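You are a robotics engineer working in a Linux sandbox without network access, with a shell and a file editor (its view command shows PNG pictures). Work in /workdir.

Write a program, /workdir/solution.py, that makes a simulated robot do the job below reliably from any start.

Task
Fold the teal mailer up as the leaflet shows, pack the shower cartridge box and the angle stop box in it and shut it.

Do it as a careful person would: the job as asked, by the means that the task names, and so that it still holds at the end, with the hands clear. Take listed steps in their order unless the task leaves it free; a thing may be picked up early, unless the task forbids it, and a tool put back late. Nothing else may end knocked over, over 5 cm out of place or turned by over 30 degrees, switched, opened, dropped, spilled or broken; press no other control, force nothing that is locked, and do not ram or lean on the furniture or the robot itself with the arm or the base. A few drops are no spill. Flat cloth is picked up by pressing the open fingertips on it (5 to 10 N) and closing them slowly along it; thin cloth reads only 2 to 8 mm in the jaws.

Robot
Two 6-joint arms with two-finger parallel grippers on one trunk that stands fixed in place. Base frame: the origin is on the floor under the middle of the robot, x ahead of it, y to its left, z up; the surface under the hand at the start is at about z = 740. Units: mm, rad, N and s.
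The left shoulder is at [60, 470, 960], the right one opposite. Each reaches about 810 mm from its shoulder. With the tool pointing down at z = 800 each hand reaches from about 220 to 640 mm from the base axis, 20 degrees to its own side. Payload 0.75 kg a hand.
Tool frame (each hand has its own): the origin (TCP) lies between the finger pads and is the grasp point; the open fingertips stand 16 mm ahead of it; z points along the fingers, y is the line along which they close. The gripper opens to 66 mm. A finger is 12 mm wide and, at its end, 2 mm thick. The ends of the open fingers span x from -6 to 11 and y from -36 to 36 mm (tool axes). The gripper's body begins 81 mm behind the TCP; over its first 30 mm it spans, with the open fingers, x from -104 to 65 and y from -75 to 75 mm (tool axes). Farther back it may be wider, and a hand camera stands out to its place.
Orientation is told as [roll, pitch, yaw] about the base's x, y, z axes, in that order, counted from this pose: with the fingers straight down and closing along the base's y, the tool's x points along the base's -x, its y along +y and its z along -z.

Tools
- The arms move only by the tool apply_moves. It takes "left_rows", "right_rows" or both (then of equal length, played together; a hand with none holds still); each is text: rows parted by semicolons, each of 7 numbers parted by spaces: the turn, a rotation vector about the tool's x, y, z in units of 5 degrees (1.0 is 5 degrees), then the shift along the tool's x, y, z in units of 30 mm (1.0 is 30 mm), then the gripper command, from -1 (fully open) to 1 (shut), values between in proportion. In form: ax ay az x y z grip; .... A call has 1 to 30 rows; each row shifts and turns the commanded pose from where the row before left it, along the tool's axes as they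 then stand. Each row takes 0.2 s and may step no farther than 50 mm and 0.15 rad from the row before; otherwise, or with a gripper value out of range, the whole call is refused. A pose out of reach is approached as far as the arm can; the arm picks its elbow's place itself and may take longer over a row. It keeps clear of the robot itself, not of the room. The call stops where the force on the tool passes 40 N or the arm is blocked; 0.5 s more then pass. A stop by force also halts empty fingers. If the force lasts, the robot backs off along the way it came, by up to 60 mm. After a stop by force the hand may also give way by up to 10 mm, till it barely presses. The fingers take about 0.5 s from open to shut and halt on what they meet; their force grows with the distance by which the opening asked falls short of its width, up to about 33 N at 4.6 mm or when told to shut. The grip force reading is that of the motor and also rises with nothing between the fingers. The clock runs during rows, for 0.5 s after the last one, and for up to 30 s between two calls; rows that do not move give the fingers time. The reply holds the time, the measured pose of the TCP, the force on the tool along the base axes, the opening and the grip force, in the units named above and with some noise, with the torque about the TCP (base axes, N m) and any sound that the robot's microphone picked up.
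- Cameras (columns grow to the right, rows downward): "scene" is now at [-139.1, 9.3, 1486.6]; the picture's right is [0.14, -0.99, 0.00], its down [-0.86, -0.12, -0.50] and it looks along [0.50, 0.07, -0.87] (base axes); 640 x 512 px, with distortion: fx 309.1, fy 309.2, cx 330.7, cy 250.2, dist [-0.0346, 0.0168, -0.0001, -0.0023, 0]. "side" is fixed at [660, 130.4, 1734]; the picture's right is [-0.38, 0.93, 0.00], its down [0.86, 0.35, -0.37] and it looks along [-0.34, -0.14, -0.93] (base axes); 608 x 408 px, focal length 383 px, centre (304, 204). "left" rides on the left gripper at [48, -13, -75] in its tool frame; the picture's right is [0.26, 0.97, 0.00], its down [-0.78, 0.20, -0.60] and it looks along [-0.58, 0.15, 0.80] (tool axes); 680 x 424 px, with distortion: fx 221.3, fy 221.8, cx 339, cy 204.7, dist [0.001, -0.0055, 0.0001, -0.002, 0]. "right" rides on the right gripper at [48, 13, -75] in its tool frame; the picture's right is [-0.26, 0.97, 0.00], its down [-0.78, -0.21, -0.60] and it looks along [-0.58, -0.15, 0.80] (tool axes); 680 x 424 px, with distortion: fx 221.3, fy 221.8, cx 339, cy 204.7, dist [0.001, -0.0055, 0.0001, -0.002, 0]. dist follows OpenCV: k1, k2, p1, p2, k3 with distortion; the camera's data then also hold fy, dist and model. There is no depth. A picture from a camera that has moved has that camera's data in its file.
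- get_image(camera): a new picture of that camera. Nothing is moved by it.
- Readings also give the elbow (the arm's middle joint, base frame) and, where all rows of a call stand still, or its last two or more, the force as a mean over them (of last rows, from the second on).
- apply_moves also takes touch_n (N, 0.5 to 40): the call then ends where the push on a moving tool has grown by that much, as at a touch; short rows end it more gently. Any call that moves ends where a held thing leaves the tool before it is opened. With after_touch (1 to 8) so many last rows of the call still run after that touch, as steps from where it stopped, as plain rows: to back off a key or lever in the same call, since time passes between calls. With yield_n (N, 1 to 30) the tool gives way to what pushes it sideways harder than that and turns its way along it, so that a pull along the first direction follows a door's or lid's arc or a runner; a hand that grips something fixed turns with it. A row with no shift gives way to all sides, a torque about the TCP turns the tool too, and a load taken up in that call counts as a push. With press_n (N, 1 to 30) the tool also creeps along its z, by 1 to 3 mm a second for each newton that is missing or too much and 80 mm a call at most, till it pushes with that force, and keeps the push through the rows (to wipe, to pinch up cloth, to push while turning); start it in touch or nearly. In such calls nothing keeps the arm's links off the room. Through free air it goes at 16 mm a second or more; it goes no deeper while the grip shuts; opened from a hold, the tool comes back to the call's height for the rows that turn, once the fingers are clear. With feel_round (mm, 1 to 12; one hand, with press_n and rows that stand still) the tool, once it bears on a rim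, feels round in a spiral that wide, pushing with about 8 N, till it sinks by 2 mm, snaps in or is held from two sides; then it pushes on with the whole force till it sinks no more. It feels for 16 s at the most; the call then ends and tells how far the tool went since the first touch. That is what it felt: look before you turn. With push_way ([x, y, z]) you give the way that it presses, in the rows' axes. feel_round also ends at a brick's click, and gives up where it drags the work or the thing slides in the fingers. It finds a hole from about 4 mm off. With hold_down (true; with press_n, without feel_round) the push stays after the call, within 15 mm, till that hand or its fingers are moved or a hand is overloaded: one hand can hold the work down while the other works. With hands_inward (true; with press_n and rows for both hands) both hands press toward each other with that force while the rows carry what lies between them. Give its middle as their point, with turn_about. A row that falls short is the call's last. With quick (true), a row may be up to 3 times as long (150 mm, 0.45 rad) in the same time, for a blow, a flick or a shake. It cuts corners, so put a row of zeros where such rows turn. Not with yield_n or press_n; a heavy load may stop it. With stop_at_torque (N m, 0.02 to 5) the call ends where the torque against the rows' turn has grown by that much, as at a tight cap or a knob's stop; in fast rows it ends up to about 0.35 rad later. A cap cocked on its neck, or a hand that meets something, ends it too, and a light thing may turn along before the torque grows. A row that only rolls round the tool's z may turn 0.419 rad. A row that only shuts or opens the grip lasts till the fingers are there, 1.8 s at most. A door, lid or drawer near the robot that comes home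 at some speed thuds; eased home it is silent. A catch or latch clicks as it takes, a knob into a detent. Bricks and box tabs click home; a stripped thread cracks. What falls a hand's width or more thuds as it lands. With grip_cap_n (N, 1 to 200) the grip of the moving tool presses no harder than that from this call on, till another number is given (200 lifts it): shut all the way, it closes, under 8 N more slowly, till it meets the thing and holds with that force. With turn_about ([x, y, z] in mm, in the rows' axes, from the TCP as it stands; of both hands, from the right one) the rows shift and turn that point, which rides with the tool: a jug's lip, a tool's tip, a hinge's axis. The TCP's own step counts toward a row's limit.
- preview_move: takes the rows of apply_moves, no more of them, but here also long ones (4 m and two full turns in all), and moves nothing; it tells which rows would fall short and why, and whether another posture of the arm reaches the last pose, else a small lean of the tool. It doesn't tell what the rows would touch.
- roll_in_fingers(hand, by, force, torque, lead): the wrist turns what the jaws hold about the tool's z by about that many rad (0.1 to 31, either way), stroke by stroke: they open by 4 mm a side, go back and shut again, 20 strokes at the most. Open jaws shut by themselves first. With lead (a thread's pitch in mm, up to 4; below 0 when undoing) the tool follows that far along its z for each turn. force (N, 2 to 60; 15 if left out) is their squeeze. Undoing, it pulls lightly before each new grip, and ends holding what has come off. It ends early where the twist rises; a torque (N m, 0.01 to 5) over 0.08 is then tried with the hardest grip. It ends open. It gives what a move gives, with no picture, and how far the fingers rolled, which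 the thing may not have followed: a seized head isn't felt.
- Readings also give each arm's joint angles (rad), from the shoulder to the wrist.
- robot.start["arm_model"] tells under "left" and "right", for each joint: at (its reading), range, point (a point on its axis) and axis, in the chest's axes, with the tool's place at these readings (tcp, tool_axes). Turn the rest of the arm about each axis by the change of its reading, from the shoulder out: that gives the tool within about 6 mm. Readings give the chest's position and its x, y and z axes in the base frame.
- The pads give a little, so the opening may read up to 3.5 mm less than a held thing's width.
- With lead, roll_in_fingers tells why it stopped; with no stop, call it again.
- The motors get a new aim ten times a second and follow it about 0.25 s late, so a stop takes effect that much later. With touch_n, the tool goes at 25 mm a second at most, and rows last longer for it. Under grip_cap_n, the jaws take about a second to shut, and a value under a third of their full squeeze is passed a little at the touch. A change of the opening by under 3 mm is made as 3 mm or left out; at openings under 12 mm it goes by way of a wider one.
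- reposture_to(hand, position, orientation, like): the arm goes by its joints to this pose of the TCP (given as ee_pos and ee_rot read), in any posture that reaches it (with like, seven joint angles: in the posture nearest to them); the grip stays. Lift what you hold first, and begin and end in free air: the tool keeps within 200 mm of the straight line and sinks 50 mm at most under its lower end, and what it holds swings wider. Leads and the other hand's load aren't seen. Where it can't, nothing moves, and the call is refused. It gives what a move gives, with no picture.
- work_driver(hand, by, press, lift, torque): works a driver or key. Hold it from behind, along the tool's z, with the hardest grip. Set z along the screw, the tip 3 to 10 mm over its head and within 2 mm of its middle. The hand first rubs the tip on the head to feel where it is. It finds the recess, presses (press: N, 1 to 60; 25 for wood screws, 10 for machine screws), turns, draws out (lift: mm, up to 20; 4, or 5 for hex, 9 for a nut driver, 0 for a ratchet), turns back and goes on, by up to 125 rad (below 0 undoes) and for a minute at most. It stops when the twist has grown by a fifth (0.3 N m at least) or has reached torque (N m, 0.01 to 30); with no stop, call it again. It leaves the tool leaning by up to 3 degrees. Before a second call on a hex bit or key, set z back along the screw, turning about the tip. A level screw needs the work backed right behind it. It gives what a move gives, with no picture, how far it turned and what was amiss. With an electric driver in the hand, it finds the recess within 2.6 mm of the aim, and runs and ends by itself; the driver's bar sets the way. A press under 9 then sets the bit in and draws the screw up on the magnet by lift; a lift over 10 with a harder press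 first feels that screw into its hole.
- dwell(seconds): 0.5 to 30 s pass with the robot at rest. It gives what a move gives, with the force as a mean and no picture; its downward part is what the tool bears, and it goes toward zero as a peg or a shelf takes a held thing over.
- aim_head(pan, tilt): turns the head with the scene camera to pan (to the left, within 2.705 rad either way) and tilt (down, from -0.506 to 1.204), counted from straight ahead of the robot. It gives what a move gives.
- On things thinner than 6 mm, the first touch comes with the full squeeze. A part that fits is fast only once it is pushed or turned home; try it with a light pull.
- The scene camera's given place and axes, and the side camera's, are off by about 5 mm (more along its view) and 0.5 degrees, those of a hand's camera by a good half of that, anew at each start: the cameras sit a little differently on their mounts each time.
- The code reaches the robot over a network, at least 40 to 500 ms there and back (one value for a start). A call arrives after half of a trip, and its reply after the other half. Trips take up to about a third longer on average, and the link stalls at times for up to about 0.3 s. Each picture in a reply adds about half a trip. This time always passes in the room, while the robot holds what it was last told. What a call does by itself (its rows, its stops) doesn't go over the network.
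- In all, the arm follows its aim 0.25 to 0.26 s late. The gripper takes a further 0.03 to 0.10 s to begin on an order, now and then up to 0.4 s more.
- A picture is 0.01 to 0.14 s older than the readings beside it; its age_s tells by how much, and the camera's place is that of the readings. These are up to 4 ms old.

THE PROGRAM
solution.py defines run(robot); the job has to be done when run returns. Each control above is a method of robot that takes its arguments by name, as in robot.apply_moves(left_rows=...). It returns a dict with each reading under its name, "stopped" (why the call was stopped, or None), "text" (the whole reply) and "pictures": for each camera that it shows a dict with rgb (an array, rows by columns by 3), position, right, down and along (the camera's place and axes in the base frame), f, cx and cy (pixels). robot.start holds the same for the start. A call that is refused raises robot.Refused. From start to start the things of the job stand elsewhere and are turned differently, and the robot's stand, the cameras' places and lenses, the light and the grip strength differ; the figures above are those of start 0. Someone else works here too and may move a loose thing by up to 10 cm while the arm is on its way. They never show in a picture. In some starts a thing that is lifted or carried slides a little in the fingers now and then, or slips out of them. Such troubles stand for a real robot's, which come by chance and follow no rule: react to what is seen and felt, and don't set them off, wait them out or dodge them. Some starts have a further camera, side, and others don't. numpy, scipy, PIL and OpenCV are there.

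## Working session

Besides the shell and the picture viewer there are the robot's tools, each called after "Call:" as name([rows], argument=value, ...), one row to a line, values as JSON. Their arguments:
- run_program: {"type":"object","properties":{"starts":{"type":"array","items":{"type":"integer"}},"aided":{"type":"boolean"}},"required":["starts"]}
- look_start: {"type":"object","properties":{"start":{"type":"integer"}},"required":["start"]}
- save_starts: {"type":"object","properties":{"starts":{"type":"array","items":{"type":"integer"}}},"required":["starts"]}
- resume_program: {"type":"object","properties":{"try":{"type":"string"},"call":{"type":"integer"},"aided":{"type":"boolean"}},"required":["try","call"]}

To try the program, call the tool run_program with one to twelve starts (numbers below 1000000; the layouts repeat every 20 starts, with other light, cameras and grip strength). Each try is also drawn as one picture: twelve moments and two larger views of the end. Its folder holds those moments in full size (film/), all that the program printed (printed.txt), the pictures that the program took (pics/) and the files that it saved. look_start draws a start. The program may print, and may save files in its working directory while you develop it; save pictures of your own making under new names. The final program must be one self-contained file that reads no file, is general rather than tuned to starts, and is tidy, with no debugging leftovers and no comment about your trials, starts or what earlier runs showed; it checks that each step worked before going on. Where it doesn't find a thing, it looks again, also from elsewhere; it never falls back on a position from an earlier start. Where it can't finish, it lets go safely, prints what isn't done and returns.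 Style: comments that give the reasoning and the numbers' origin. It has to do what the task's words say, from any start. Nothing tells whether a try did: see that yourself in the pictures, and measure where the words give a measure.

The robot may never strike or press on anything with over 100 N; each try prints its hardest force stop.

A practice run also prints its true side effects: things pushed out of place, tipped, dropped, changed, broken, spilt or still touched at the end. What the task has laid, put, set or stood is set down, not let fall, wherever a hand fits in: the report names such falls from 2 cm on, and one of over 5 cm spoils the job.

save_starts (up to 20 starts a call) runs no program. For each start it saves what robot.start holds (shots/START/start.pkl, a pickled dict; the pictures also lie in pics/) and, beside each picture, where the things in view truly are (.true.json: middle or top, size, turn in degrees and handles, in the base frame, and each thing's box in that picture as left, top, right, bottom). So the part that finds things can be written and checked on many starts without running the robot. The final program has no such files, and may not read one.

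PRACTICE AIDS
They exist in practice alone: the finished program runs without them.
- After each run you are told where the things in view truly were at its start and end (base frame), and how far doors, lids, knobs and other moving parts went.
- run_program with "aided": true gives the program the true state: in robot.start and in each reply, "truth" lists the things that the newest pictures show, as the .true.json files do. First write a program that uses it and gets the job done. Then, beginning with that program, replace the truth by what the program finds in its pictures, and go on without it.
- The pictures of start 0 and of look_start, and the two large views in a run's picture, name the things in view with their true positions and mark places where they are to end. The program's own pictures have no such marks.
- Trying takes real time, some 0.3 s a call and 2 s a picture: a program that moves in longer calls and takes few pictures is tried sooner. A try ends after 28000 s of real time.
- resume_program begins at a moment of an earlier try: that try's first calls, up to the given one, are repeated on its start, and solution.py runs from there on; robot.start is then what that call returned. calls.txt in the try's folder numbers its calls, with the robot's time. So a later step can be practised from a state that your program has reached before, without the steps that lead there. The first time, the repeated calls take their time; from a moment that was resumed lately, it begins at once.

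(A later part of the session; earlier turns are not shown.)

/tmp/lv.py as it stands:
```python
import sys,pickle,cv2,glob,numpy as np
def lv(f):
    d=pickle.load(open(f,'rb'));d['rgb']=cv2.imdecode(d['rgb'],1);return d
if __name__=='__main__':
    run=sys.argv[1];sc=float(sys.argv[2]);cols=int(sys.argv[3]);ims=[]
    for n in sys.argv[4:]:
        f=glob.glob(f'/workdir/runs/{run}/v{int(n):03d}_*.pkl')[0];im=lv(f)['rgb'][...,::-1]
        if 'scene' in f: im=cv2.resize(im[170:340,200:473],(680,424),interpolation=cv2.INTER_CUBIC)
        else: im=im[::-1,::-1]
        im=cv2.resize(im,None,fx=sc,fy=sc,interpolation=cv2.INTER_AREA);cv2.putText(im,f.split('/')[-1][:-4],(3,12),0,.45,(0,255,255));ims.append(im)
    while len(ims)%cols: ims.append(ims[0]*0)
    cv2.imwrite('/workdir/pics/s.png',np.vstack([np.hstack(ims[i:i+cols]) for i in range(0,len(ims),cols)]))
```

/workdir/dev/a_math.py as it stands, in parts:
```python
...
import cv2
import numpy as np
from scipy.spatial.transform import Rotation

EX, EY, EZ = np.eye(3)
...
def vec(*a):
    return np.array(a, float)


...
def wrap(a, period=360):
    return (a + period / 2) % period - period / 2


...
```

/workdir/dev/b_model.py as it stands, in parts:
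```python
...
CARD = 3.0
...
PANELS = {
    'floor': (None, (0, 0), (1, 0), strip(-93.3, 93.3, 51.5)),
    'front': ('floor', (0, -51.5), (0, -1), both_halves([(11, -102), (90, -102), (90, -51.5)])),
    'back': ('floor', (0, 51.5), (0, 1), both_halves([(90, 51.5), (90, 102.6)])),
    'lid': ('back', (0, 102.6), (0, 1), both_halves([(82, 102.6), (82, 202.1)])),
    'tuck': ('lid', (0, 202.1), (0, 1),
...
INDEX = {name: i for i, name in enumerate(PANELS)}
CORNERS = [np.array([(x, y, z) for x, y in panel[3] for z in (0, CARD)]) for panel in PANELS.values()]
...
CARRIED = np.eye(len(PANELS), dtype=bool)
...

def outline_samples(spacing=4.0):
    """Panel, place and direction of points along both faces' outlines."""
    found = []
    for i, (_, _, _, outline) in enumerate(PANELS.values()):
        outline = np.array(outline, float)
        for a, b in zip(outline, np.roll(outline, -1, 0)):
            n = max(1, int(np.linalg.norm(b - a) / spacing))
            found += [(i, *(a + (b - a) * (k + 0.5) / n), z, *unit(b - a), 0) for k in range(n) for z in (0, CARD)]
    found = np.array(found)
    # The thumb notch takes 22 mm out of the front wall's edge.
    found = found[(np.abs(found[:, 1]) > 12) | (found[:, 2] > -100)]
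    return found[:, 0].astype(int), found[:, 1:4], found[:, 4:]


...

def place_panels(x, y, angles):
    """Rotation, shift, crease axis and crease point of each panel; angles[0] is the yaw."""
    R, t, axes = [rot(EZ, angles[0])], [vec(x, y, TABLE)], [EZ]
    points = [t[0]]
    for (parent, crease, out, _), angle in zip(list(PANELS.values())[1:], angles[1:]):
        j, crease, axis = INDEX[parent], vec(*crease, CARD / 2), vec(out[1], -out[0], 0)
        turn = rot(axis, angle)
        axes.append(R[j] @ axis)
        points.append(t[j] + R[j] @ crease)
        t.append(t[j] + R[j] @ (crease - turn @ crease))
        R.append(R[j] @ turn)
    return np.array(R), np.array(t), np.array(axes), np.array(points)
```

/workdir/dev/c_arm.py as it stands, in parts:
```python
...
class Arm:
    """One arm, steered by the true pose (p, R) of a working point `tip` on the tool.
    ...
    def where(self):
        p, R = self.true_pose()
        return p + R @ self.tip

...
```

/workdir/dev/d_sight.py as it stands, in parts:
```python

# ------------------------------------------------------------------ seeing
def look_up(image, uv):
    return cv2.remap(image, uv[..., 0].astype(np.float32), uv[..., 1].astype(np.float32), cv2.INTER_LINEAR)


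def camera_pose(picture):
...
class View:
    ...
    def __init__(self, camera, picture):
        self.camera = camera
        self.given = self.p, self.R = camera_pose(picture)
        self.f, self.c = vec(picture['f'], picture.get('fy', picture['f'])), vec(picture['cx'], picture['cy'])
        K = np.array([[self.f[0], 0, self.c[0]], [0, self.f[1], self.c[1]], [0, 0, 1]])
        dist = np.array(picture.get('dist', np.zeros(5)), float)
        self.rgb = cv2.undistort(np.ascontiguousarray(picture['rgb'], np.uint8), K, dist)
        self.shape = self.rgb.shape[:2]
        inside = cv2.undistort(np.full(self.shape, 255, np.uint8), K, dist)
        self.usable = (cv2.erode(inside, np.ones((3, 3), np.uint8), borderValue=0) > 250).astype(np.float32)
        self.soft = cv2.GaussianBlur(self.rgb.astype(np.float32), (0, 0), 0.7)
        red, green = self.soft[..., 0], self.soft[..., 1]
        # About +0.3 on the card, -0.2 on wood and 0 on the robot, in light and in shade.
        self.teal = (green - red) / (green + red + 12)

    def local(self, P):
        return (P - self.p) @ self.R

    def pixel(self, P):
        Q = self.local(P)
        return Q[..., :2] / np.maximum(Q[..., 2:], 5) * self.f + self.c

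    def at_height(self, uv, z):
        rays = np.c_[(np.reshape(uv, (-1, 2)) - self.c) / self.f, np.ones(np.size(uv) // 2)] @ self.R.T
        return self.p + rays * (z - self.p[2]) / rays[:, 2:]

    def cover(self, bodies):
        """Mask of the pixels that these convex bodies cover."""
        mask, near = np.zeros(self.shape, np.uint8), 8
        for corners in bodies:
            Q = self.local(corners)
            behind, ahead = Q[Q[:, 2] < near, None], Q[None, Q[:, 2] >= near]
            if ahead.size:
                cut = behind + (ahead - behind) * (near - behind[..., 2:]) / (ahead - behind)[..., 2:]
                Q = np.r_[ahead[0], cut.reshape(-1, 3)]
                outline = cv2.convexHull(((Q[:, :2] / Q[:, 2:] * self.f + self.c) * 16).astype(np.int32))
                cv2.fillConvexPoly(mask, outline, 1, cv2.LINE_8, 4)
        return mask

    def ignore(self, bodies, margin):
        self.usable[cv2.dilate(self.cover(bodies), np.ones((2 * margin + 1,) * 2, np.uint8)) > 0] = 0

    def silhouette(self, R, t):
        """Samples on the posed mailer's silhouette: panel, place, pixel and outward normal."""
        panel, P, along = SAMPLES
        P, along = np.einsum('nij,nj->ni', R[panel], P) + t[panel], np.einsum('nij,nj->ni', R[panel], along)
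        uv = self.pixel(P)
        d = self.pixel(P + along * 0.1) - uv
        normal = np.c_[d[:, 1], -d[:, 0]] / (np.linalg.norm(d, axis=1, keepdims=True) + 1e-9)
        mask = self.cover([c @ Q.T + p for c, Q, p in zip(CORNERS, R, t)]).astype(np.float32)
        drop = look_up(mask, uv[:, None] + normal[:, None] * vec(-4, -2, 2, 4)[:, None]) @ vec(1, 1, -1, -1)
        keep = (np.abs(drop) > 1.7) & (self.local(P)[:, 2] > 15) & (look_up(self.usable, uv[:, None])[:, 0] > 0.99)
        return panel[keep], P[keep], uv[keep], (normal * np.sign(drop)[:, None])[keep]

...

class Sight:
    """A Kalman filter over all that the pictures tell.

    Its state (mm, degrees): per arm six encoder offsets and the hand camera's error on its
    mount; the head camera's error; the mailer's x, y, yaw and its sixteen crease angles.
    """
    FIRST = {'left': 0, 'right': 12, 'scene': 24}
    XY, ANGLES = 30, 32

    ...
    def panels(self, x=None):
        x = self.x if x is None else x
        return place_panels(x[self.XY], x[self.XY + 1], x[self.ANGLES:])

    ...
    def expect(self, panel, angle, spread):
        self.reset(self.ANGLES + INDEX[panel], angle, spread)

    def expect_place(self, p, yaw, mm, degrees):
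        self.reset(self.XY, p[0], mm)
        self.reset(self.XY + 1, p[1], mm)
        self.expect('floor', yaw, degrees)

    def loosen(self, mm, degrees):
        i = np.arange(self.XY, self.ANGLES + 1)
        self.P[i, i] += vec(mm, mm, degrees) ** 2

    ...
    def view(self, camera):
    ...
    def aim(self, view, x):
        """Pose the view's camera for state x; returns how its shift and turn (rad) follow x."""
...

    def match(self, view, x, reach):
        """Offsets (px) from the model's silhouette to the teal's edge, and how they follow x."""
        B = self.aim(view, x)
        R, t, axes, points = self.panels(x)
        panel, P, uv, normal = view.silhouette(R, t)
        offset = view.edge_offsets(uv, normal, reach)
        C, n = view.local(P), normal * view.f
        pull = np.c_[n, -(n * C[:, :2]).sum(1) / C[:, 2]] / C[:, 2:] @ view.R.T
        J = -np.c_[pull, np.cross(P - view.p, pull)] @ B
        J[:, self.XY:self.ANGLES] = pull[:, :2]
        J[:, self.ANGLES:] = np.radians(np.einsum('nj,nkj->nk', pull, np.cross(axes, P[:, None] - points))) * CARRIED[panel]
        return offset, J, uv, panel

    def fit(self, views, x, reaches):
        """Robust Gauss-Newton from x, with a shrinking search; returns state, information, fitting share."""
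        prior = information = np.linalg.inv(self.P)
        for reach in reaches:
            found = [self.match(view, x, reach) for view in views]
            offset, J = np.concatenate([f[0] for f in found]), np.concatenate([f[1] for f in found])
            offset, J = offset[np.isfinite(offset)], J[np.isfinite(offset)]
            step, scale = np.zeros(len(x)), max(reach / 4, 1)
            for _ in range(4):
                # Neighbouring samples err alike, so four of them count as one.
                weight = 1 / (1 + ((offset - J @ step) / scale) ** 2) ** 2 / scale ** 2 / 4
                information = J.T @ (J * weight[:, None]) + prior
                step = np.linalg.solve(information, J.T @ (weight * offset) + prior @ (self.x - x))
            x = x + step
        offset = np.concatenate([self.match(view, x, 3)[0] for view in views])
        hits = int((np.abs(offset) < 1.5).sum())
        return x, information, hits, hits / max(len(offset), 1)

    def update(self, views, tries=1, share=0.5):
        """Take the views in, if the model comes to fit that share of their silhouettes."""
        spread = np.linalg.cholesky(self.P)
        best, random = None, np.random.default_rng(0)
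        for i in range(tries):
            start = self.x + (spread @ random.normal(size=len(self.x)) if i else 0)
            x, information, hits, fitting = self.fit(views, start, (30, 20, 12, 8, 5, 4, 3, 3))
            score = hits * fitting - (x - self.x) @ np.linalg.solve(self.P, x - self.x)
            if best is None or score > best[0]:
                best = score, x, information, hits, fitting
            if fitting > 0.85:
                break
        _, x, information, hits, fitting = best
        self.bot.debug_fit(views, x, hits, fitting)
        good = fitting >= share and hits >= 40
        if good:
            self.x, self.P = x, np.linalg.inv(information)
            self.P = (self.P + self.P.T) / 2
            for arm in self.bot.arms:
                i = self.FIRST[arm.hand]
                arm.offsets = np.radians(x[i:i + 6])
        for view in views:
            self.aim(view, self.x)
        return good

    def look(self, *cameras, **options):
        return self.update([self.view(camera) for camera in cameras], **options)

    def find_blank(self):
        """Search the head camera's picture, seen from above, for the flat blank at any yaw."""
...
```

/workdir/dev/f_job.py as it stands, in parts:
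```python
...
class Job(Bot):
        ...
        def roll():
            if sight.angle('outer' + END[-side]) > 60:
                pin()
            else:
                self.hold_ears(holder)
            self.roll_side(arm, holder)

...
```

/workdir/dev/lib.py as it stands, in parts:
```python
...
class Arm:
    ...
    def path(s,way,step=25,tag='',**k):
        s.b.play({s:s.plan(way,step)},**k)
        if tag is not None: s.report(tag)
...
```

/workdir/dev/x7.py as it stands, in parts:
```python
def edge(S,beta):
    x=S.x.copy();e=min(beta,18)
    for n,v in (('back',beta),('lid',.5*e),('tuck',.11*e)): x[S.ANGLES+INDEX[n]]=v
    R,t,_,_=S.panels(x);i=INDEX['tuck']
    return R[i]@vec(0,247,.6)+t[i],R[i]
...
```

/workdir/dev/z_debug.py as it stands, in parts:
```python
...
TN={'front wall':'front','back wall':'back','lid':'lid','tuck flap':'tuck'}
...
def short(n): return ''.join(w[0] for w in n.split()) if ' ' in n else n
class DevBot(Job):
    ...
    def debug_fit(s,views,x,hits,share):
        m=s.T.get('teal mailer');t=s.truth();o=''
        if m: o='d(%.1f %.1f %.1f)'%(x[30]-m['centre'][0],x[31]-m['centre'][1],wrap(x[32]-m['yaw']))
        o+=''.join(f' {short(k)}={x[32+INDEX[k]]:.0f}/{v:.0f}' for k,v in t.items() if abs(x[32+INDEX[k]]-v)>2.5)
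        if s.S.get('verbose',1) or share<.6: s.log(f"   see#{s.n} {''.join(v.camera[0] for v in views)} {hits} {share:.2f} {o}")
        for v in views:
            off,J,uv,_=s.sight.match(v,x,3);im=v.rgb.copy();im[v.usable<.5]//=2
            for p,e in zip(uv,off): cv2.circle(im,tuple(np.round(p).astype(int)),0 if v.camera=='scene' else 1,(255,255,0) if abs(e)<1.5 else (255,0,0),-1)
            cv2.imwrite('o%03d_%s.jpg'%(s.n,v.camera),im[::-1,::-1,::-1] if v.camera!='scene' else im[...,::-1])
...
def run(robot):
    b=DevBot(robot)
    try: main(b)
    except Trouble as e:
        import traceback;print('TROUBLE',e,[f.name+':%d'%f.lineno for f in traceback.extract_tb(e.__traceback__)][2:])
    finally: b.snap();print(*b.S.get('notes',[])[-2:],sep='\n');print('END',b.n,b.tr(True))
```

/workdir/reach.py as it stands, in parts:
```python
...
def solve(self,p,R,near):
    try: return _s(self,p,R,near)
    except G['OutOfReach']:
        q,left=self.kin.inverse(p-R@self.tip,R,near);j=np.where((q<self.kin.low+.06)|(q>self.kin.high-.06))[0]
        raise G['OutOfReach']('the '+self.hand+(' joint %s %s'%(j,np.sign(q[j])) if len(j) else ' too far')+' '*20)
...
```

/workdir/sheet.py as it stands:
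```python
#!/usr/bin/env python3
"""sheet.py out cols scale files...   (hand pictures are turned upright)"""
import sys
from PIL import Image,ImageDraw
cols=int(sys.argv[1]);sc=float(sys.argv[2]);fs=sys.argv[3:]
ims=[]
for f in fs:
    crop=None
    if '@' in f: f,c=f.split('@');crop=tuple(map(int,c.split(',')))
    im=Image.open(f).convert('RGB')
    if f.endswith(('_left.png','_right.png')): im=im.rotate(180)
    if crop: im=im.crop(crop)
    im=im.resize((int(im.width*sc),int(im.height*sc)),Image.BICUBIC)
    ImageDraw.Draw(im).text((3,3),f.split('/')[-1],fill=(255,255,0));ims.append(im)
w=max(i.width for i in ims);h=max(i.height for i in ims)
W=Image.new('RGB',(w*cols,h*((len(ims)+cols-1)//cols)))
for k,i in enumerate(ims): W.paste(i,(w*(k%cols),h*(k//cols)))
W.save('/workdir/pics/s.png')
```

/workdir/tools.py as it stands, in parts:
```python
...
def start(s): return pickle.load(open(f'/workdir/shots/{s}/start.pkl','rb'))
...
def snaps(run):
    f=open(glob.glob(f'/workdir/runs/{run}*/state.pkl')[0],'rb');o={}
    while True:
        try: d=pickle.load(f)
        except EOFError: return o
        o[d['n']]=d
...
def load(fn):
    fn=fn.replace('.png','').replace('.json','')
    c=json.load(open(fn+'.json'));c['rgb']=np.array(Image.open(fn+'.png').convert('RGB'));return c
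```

View /workdir/pics/s.png

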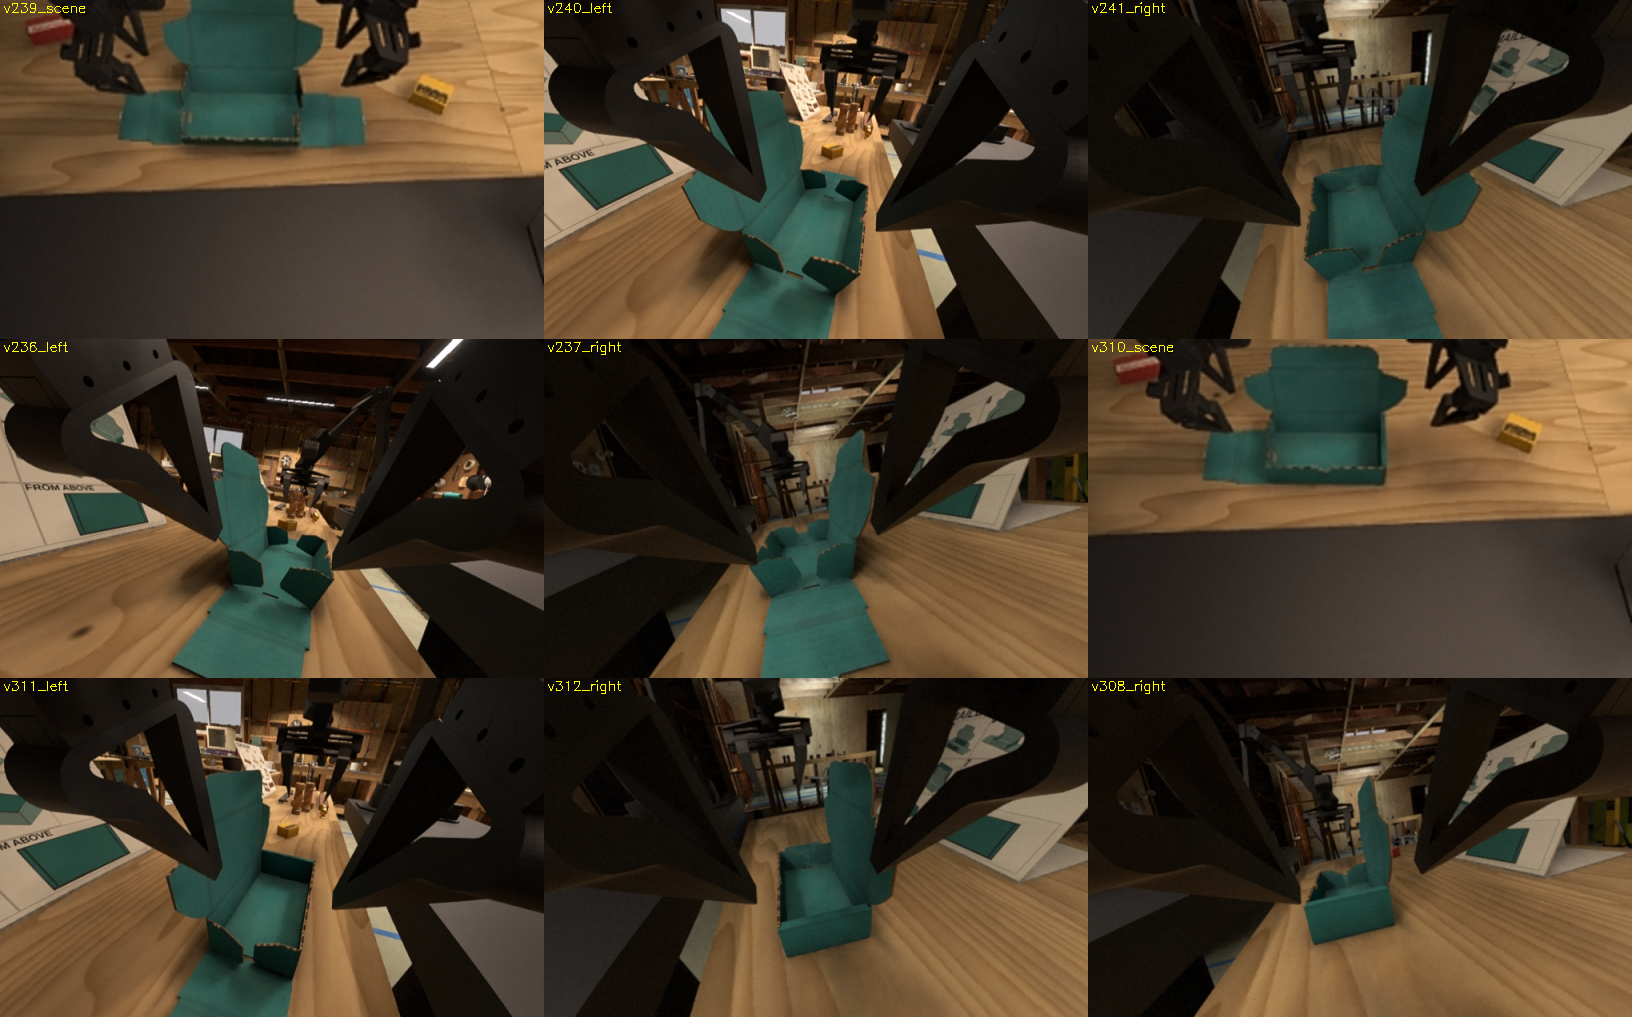

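```bash
cd /workdir; cp -r dev old/dev_055; python3 /tmp/lv.py 055_start17 0.8 3 411 416 420 439 442 446 452 463 464; python3 - <<'E'
import sys;sys.path.insert(0,'/tmp')
from lv import *
d=lv('/workdir/runs/055_start17/v240_left.pkl');print({k:v for k,v in d.items() if k not in('rgb','T')});print(d['T']['teal mailer'],d['T']['teal mailer front wall'],d['T']['angle stop box'])
E
```

```text
{'position': array([317.2, 211.5, 951.3]), 'right': array([ 0.9697,  0.2252, -0.0944]), 'down': array([ 0.1934, -0.4722,  0.86  ]), 'along': array([ 0.1492, -0.8522, -0.5015]), 'f': 221.3, 'cx': 339.0, 'cy': 204.7, 'fy': 221.8, 'dist': array([ 0.001 , -0.0055,  0.0001, -0.002 ,  0.    ]), 'model': 'radial', 'age_s': 0.037}
{'name': 'teal mailer', 'centre': [349.0, 2.0, 742.0], 'size': [186.0, 103.0, 3.0], 'yaw': -94.0, 'tilt': 0, 'foot_top_z': [740.0, 743.0], 'n': 240} {'name': 'teal mailer front wall', 'centre': [289.0, 5.0, 765.0], 'moves': 'turns', 'axis': [0.07, 1.0, 0.0], 'pivot': [297.0, 5.0, 742.0], 'now': 70.6, 'shut_open': [90.0, 0.0], 'n': 233} {'name': 'angle stop box', 'centre': [374.0, -317.0, 756.0], 'size': [58.0, 44.0, 32.0], 'yaw': 60.0, 'tilt': 0, 'foot_top_z': [740.0, 772.0], 'n': 240}
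```

View /workdir/pics/s.png

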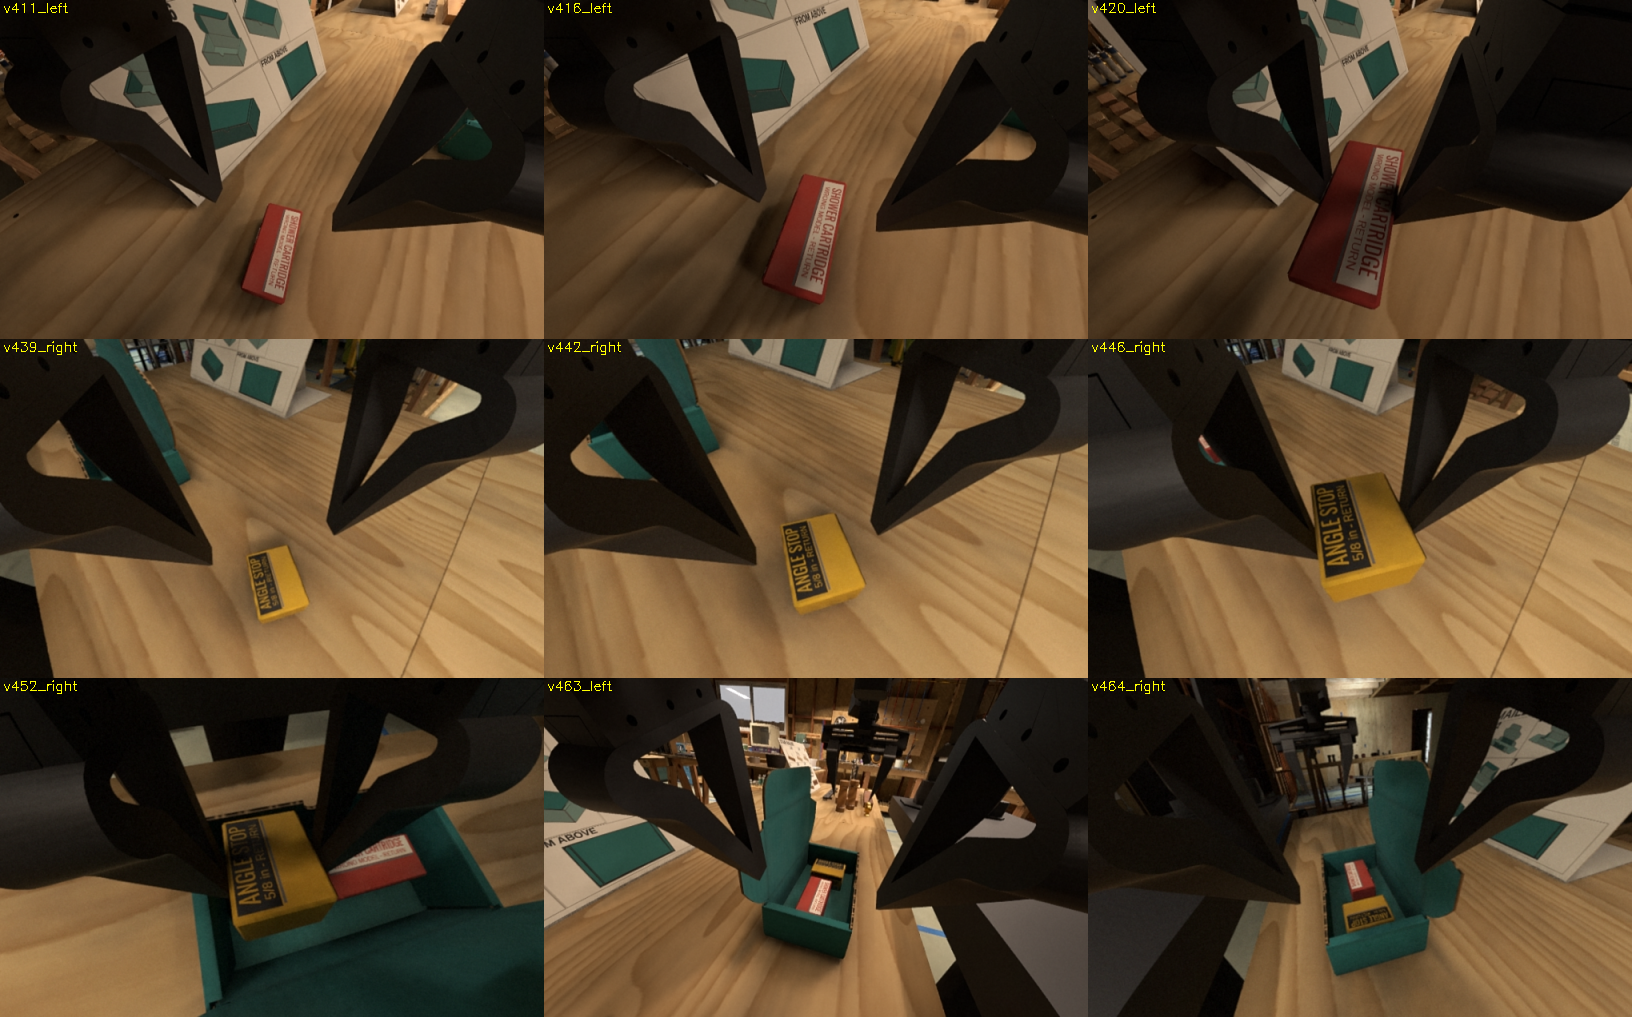

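```bash
cd /workdir; python3 - <<'E'
s=open('dev/b_model.py').read()
a=s.index("def outline_samples");b=s.index("def place_panels")
s=s[:a]+'''def bounding_planes(name):
    """A panel as the planes that bound it (normal, offset), and which of these faces are teal.

    Both sides and the creases are; the cut edges show the brown flutes.
    """
    outline = np.array(PANELS[name][3], float)
    sides = np.roll(outline, -1, 0) - outline
    normals = sides[:, ::-1] * vec(1, -1) / np.linalg.norm(sides, axis=1, keepdims=True)
    normals *= np.sign(normals[0] @ (outline[0] - outline.mean(0)))
    creases = [(crease, out) for other, (parent, crease, out, _) in PANELS.items() if parent and name in (other, parent)]
    teal = [any(abs(n @ out) > 0.999 and abs((p - crease) @ out) < 0.1 for crease, out in creases)
            for n, p in zip(normals, outline)]
    planes = np.c_[normals, np.zeros(len(outline)), (normals * outline).sum(1)]
    return np.r_[planes, [(0, 0, 1, CARD), (0, 0, -1, 0)]], np.array(teal + [True, True])


def outline_samples(spacing):
    """Panel, place and direction of points along both faces' outlines."""
    found = []
    for i, (_, _, _, outline) in enumerate(PANELS.values()):
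        outline = np.array(outline, float)
        for a, b in zip(outline, np.roll(outline, -1, 0)):
            n = max(1, int(np.linalg.norm(b - a) / spacing))
            found += [(i, *(a + (b - a) * (k + 0.5) / n), z, *(b - a) / n, 0) for k in range(n) for z in (0, CARD)]
    found = np.array(found)
    # The thumb notch takes 22 mm out of the front wall's edge.
    found = found[(np.abs(found[:, 1]) > 12) | (found[:, 2] > -100)]
    return found[:, 0].astype(int), found[:, 1:4], found[:, 4:]


PLANES = [bounding_planes(name) for name in PANELS]
SAMPLES = outline_samples(5)


'''+s[b:]
open('dev/b_model.py','w').write(s)

s=open('dev/d_sight.py').read()
a=s.index("    def at_height");b=s.index("    def cover")
s=s[:a]+'''    def rays(self, uv):
        return np.c_[(np.reshape(uv, (-1, 2)) - self.c) / self.f, np.ones(np.size(uv) // 2)] @ self.R.T

    def at_height(self, uv, z):
        rays = self.rays(uv)
        return self.p + rays * (z - self.p[2]) / rays[:, 2:]

'''+s[b:]
a=s.index("    def silhouette");b=s.index("class Sight")
s=s[:a]+'''    def cast(self, uv, R, t):
        """How deep these pixels see into the posed mailer, and whether they see teal."""
        rays = np.float32(self.rays(uv).T)
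        depth, teal = np.full(rays.shape[1], np.inf, np.float32), np.zeros(rays.shape[1], np.float32)
        for (planes, faces), Q, p in zip(PLANES, R, t):
            normals = planes[:, :3] @ Q.T
            slope = np.float32(normals) @ rays + np.float32(1e-9)
            reach = np.float32(planes[:, 3] + normals @ (p - self.p))[:, None] / slope
            entry = np.where(slope < 0, reach, 0)
            near = entry.max(0)
            hit = (near < np.where(slope > 0, reach, depth).min(0)) & (near > 0)
            depth[hit], teal[hit] = near[hit], faces[entry[:, hit].argmax(0)]
        return depth.reshape(uv.shape[:-1]), teal.reshape(uv.shape[:-1])

    def edges(self, R, t):
        """Samples where the posed mailer shows an end of the teal: panel, place, pixel, normal, length in pixels."""
        panel, P, along = SAMPLES
        P, along = np.einsum('nij,nj->ni', R[panel], P) + t[panel], np.einsum('nij,nj->ni', R[panel], along)
        uv, distance = self.pixel(P), self.local(P)[:, 2]
        d = self.pixel(P + along / 2) - self.pixel(P - along / 2)
        length = np.linalg.norm(d, axis=1) + 1e-9
        normal = d[:, ::-1] * vec(1, -1) / length[:, None]
        depth, teal = self.cast(uv[:, None] + normal[:, None] * vec(-0.05, 0.05)[:, None], R, t)
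        keep = ((teal[:, 0] != teal[:, 1]) & (depth.min(1) > distance - 1.5) & (distance > 20)
                & (look_up(self.usable, uv[:, None])[:, 0] > 0.99))
        return panel[keep], P[keep], uv[keep], normal[keep], length[keep]

    def edge_offsets(self, uv, normal, R, t, reach):
        """How far along each normal the model's pattern of teal shows in the picture (nan if not within reach)."""
        if not len(uv):
            return np.zeros(0)
        fine, window = np.arange(-6, 6, 0.5) + 0.25, np.arange(-4, 5.0)
        blur = np.exp(-0.5 * ((fine[:, None] - window) / BLUR) ** 2)
        pattern = self.cast(uv[:, None] + normal[:, None] * fine[:, None], R, t)[1] @ (blur / blur.sum(0))
        pattern -= pattern.mean(1, keepdims=True)
        strength = np.linalg.norm(pattern, axis=1, keepdims=True) + 1e-6
        line = uv[:, None] + normal[:, None] * np.arange(-reach - 5, reach + 6.0)[:, None]
        seen = sliding_window_view(look_up(self.teal, line), len(window), 1)
        usable = sliding_window_view(look_up(self.usable, line), len(window), 1).min(2) > 0.99
        overlap = np.einsum('nsk,nk->ns', seen, pattern) / strength
        likeness = overlap / (3 * seen.std(2) + 1e-3)
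        a, b, c = likeness[:, :-2], likeness[:, 1:-1], likeness[:, 2:]
        # A peak counts if it has the pattern's shape, real teal and at least a third of the usual contrast.
        valid = usable & (overlap > 0.15 * strength) & (strength > 0.4) & (seen.max(2) > 0.08)
        peak = (b > a) & (b >= c) & (b > 0.8) & valid[:, 1:-1]
        offset = np.where(peak, np.arange(-reach, reach + 1) + (c - a) / np.maximum(4 * b - 2 * a - 2 * c, 1e-6), 1e9)
        offset = offset[np.arange(len(uv)), np.abs(offset).argmin(1)]
        return np.where(offset < 1e8, offset, np.nan)

    def agreement(self, R, t):
        """Teal pixels less other pixels within the posed mailer's silhouette."""
        mask = self.cover([c @ Q.T + p for c, Q, p in zip(CORNERS, R, t)])
        return cv2.mean(self.evidence, mask)[0] * cv2.countNonZero(mask)


'''+s[b:]
s=s.replace("""        self.teal = (green - red) / (green + red + 12)
""","""        self.teal = (green - red) / (green + red + 12)
        self.evidence = np.clip((self.teal - 0.06) / 0.08, -1, 1) * self.usable
""")
s=s.replace("""np.uint8)) > 0] = 0
""","""np.uint8)) > 0] = 0
        self.evidence *= self.usable
""")
s=s.replace("# ------------------------------------------------------------------ seeing\n","# ------------------------------------------------------------------ seeing\nBLUR = 1.1  # px: the cameras' own softness and the smoothing against their grain\n\n\n")
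a=s.index("    def match");b=s.index("    def update")
s=s[:a]+'''    def match(self, view, x, reach):
        """Offsets (px) from the model's edges to the picture's, how they follow x, and their weights."""
        B = self.aim(view, x)
        R, t, axes, points = self.panels(x)
        panel, P, uv, normal, length = view.edges(R, t)
        C, n = view.local(P), normal * view.f
        pull = np.c_[n, -(n * C[:, :2]).sum(1) / C[:, 2]] / C[:, 2:] @ view.R.T
        J = -np.c_[pull, np.cross(P - view.p, pull)] @ B
        J[:, self.XY:self.ANGLES] = pull[:, :2]
        J[:, self.ANGLES:] = np.radians(np.einsum('nj,nkj->nk', pull, np.cross(axes, P[:, None] - points))) * CARRIED[panel]
        # Neighbouring samples err alike, so 20 px of edge count as one.
        return view.edge_offsets(uv, normal, R, t, reach), J, np.minimum(length, 6) / 20, uv, panel

    def fit(self, views, x, reaches):
        """Robust Gauss-Newton from x, with a shrinking search; returns state, information, hits and their share."""
        prior = np.linalg.inv(self.P)
        for reach in reaches:
            offset, J, worth = (np.concatenate(part) for part in list(zip(*(self.match(view, x, reach) for view in views)))[:3])
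            share, found = worth[np.abs(offset) < 1.5].sum() / max(worth.sum(), 1e-6), np.isfinite(offset)
            offset, J, worth = offset[found], J[found], worth[found]
            step, scale = np.zeros(len(x)), max(reach / 4, 1)
            for _ in range(4):
                weight = worth / (1 + ((offset - J @ step) / scale) ** 2) ** 2 / scale ** 2
                information = J.T @ (J * weight[:, None]) + prior
                step = np.linalg.solve(information, J.T @ (weight * offset) + prior @ (self.x - x))
            x = x + step
        return x, information, int((np.abs(offset) < 1.5).sum()), share

'''+s[b:]
open('dev/d_sight.py','w').write(s)
s=open('dev/a_math.py').read()
s=s.replace("import numpy as np\n","import numpy as np\nfrom numpy.lib.stride_tricks import sliding_window_view\n")
open('dev/a_math.py','w').write(s)
s=open('dev/z_debug.py').read()
s=s.replace("off,J,uv,_=s.sight.match(v,x,3)","off,J,_,uv,_=s.sight.match(v,x,3)")
open('dev/z_debug.py','w').write(s)
E
cat > replay.py <<'E'
"""replay.py RUN [from to]: run the present vision code over a recorded run"""
import sys,glob,pickle,time,os,re
import numpy as np,cv2
sys.path.insert(0,'/workdir')
from tools import snaps
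G={}
exec(''.join(open(f).read() for f in sorted(glob.glob('/workdir/dev/[a-z]_*.py'))),G)
globals().update({k:v for k,v in G.items() if not k.startswith('__') and k!='run'})
def lv(f):
    d=pickle.load(open(f,'rb'));d['rgb']=cv2.imdecode(d['rgb'],1);return d
def exact(T):
    """mailer pose from all the fresh pivots and flat centres"""
    m=T['teal mailer'];return np.r_[m['centre'][:2],m['yaw']]
class Replay(Job):
    def __init__(s,run):
        s.dir=glob.glob(f'/workdir/runs/{run}*')[0];s.snaps=snaps(run);d=s.snaps[min(s.snaps)]
        s.files={int(f.split('/')[-1][1:4]):f for f in glob.glob(s.dir+'/v*.pkl')}
        st=pickle.load(open('/workdir/shots/%d/start.pkl'%(int(run.split('start')[1])%20),'rb'))
        s.robot=None;s.reading=st;s.arms=s.left,s.right=Arm(s,'left'),Arm(s,'right');s.sight=Sight(s);s.sight.mounts=d['parts'][2]['mounts']
        for a,v in zip(s.arms,d['parts']): a.kin.__dict__.update(v['kin'])
        s.out=[];s.draw=False;s.quiet=False
    def cam(s,n): return s.files[n].split('_')[-1][:-4] if n in s.files else None
    def picture(s,camera):
        s.n+=1;assert s.cam(s.n)==camera,(s.n,camera);s.reading=s.snaps[s.n-1]['bot']['reading'];d=lv(s.files[s.n]);s.T=d['T'];return d
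    def truth(s): return {TN[k[12:]]:(t['now'],s.n-t['n']) for k,t in s.T.items() if k[12:] in TN}
    def debug_fit(s,views,x,hits,share):
        t=s.truth();o='';d=np.zeros(3)
        if 'teal mailer' in s.T: d=x[30:33]-exact(s.T);d[2]=wrap(d[2]);o='d(%.1f %.1f %.1f)'%tuple(d)
        o+=''.join(f' {short(k)}={x[32+INDEX[k]]:.0f}/{v:.0f}'+('?' if age>12 else '') for k,(v,age) in t.items() if abs(x[32+INDEX[k]]-v)>2.5)
        s.out.append(dict(n=s.n,d=d,share=share,err={k:(x[32+INDEX[k]]-v,v) for k,(v,age) in t.items() if age<12},k=len(views)))
        s.line=f"#{s.n} {''.join(v.camera[0] for v in views)} {hits} {share:.2f} {o}"
        if s.draw:
            for v in views:
                off,J,_,uv,_=s.sight.match(v,x,3);im=v.rgb.copy();im[v.usable<.5]//=2;im=cv2.resize(im,None,fx=2,fy=2,interpolation=cv2.INTER_CUBIC)
                for p,e in zip(uv,off): cv2.circle(im,tuple(np.round(p*2+.5).astype(int)),1,(255,255,0) if abs(e)<1.5 else (255,0,0),-1)
                cv2.imwrite('/workdir/pics/o%03d_%s.jpg'%(s.n,v.camera),im[::-1,::-1,::-1] if v.camera!='scene' else im[...,::-1])
    def groups(s):
        ns=sorted(s.files);first=[n for n in ns[1:] if s.cam(n)=='scene'][0]
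        yield 'find',ns[0]
        for n in ns[1:]:
            if n<first: yield 'cal',n
            elif (s.cam(n),s.cam(n+1),s.cam(n+2))==('scene','left','right'): yield 'survey',n
    def step(s,kind,n):
        s.n=n-1;S=s.sight
        if kind=='find': return S.find_blank()
        if kind=='cal': return S.look(s.cam(n),tries=12,share=.65)
        d=s.snaps[n-1]['parts'][2]
        if d['P'][30,30]>100: S.expect_place(d['x'][30:32],d['x'][32],12,6)
        for k,i in INDEX.items():
            if i and d['P'][32+i,32+i]>2: S.expect(k,d['x'][32+i],d['P'][32+i,32+i]**.5)
        return s.review() if hasattr(s,'review') else (S.loosen(3,1.5),S.look('scene','left','right',tries=6))[1]
if __name__=='__main__':
    b=Replay(sys.argv[1]);lo,hi=map(int,sys.argv[2:4]) if len(sys.argv)>3 else (0,9999)
    for kind,n in b.groups():
        if n>hi: break
        b.draw=len(sys.argv)>3 and n>=lo;t=time.time();ok=b.step(kind,n)
        if n>=lo and (kind!='cal' or not ok or os.environ.get('CAL')): print(b.line,'' if ok else 'REFUSED','%.1fs'%(time.time()-t))
E
CAL=1 python3 replay.py 055_start17
```

```text
#2 s 267 0.79 d(5.2 2.0 0.0)  0.2s
#4 l 126 0.74 d(1.5 -1.1 0.2)  0.6s
#6 l 106 0.86 d(3.3 -1.3 -0.1)  0.1s
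#9 l 105 0.81 d(1.4 -0.6 0.1)  0.5s
#11 l 117 0.68 d(1.1 -0.8 0.2)  0.6s
#13 l 115 0.69 d(0.4 -0.9 0.3)  0.6s
#15 l 104 0.82 d(0.3 -0.8 0.3)  0.5s
#17 l 74 0.60 d(0.3 -1.2 0.3) REFUSED 0.5s
#19 l 144 0.83 d(-0.0 -0.8 0.3)  0.6s
#22 r 140 0.70 d(2.1 0.9 0.5)  0.6s
#24 r 106 0.86 d(2.6 1.2 0.6)  0.1s
#27 r 107 0.62 d(3.7 2.0 0.7) REFUSED 0.6s
#29 r 140 0.63 d(3.7 1.9 0.7) REFUSED 0.6s
#31 r 98 0.60 d(2.8 1.3 0.6) REFUSED 0.6s
#33 r 103 0.75 d(3.0 1.2 0.7)  0.5s
#35 r 85 0.81 d(3.2 1.6 0.7)  0.5s
#37 r 146 0.62 d(3.7 2.2 0.7) REFUSED 0.6s
#51 slr 543 0.73 d(1.6 0.4 0.5)  1.1s
#63 slr 494 0.70 d(2.1 0.8 -0.2)  1.1s
#74 slr 581 0.76 d(3.2 0.0 0.1)  1.1s
#83 slr 569 0.74 d(4.0 0.8 0.1)  1.1s
#107 slr 575 0.74 d(3.6 1.1 0.0)  1.1s
#129 slr 581 0.78 d(4.1 0.8 -0.1)  1.1s
#150 slr 606 0.78 d(4.1 1.1 0.2)  1.2s
#176 slr 343 0.63 d(4.7 0.1 0.8)  1.0s
#191 slr 558 0.80 d(4.6 0.7 0.5)  1.0s
#216 slr 307 0.38 d(4.7 1.0 0.6) back=81/74 fer=96/91 front=78/70 REFUSED 1.1s
#241 slr 333 0.42 d(3.8 0.6 0.5) back=81/73 ber=85/82 bel=84/80 fer=96/91 front=78/71 fel=95/91 REFUSED 1.2s
#260 slr 397 0.49 d(3.8 1.4 0.5) back=81/73? ber=85/82 bel=83/80 fer=97/92 ir=6/9 front=78/74 fel=94/90 REFUSED 1.1s
#281 slr 414 0.49 d(2.6 1.7 -0.1) back=81/73 bel=83/80 fer=94/91 front=78/74 fel=95/90 REFUSED 1.2s
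#312 slr 511 0.74 d(5.1 1.5 0.2) bel=85/80 or=92/89 rr=90/85 ir=90/94 fel=94/91  1.1s
#332 slr 501 0.72 d(4.7 2.4 -0.0) bel=85/80 or=92/90 rr=90/85 ir=90/94 fel=94/91  1.1s
#352 slr 510 0.72 d(4.6 2.0 -0.1) bel=85/80 rr=90/85 ir=90/94 fel=95/91 il=9/13  1.0s
#376 slr 538 0.66 d(4.8 2.6 0.2) rr=90/85 ir=90/94 fel=95/90 il=11/14  1.1s
#409 slr 431 0.71 d(5.2 2.3 0.4) bel=85/89 rr=90/85 ir=90/94 ol=92/90 fel=95/89 rl=90/82 il=90/97  1.0s
#437 slr 425 0.69 d(4.9 3.0 0.6) bel=85/89 rr=90/85 ir=90/94 ol=93/90 fel=95/89 rl=90/82 il=90/97  1.0s
#464 slr 430 0.68 d(5.6 3.3 0.1) bel=85/89 rr=90/85 ir=90/94 ol=93/90 fel=95/89 rl=90/82 il=90/97  1.0s
#489 slr 407 0.59 d(5.5 2.3 0.5) tuck=-0/-7 bel=85/89 rr=90/85 ir=90/94 ol=93/90 fel=95/89 rl=90/95 il=90/84  1.0s
#514 slr 392 0.60 d(5.1 2.7 -0.2) tuck=-0/-7 wl=95/89 bel=85/89 rr=90/95 ir=90/84 ol=93/90 fel=95/89 rl=90/95 il=90/84  1.0s
#536 slr 337 0.50 d(5.1 2.4 0.1) tuck=56/48 wl=95/89 bel=85/89 rr=90/94 ir=90/85 ol=93/90 fel=95/89 rl=90/95 il=90/84  1.0s
#562 slr 303 0.43 d(1.8 2.5 0.4) tuck=56/48 wl=95/89 bel=85/89 rr=90/94 ir=90/85 ol=93/90 fel=95/89 rl=90/95 il=90/84 REFUSED 1.0s
#595 slr 369 0.65 d(4.0 2.3 0.2) tuck=103/98 wl=95/89 bel=85/89 rr=90/94 ir=90/85 ol=93/90 fel=95/89 rl=90/95 il=90/84  0.9s
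#620 slr 289 0.57 d(4.4 2.5 0.1) tuck=103/88 wl=95/89 bel=85/89 rr=90/94 ir=90/85 ol=93/90 fel=95/89 rl=90/95 il=90/84  0.9s
```

```bash
cd /workdir; python3 replay.py 055_start17 11 191 >/dev/null; python3 sheet.py 2 0.7 pics/o011_left.jpg pics/o031_right.jpg pics/o191_left.jpg@200,150,1160,848 pics/o191_right.jpg@200,150,1160,848
```

```text
(no output)
```

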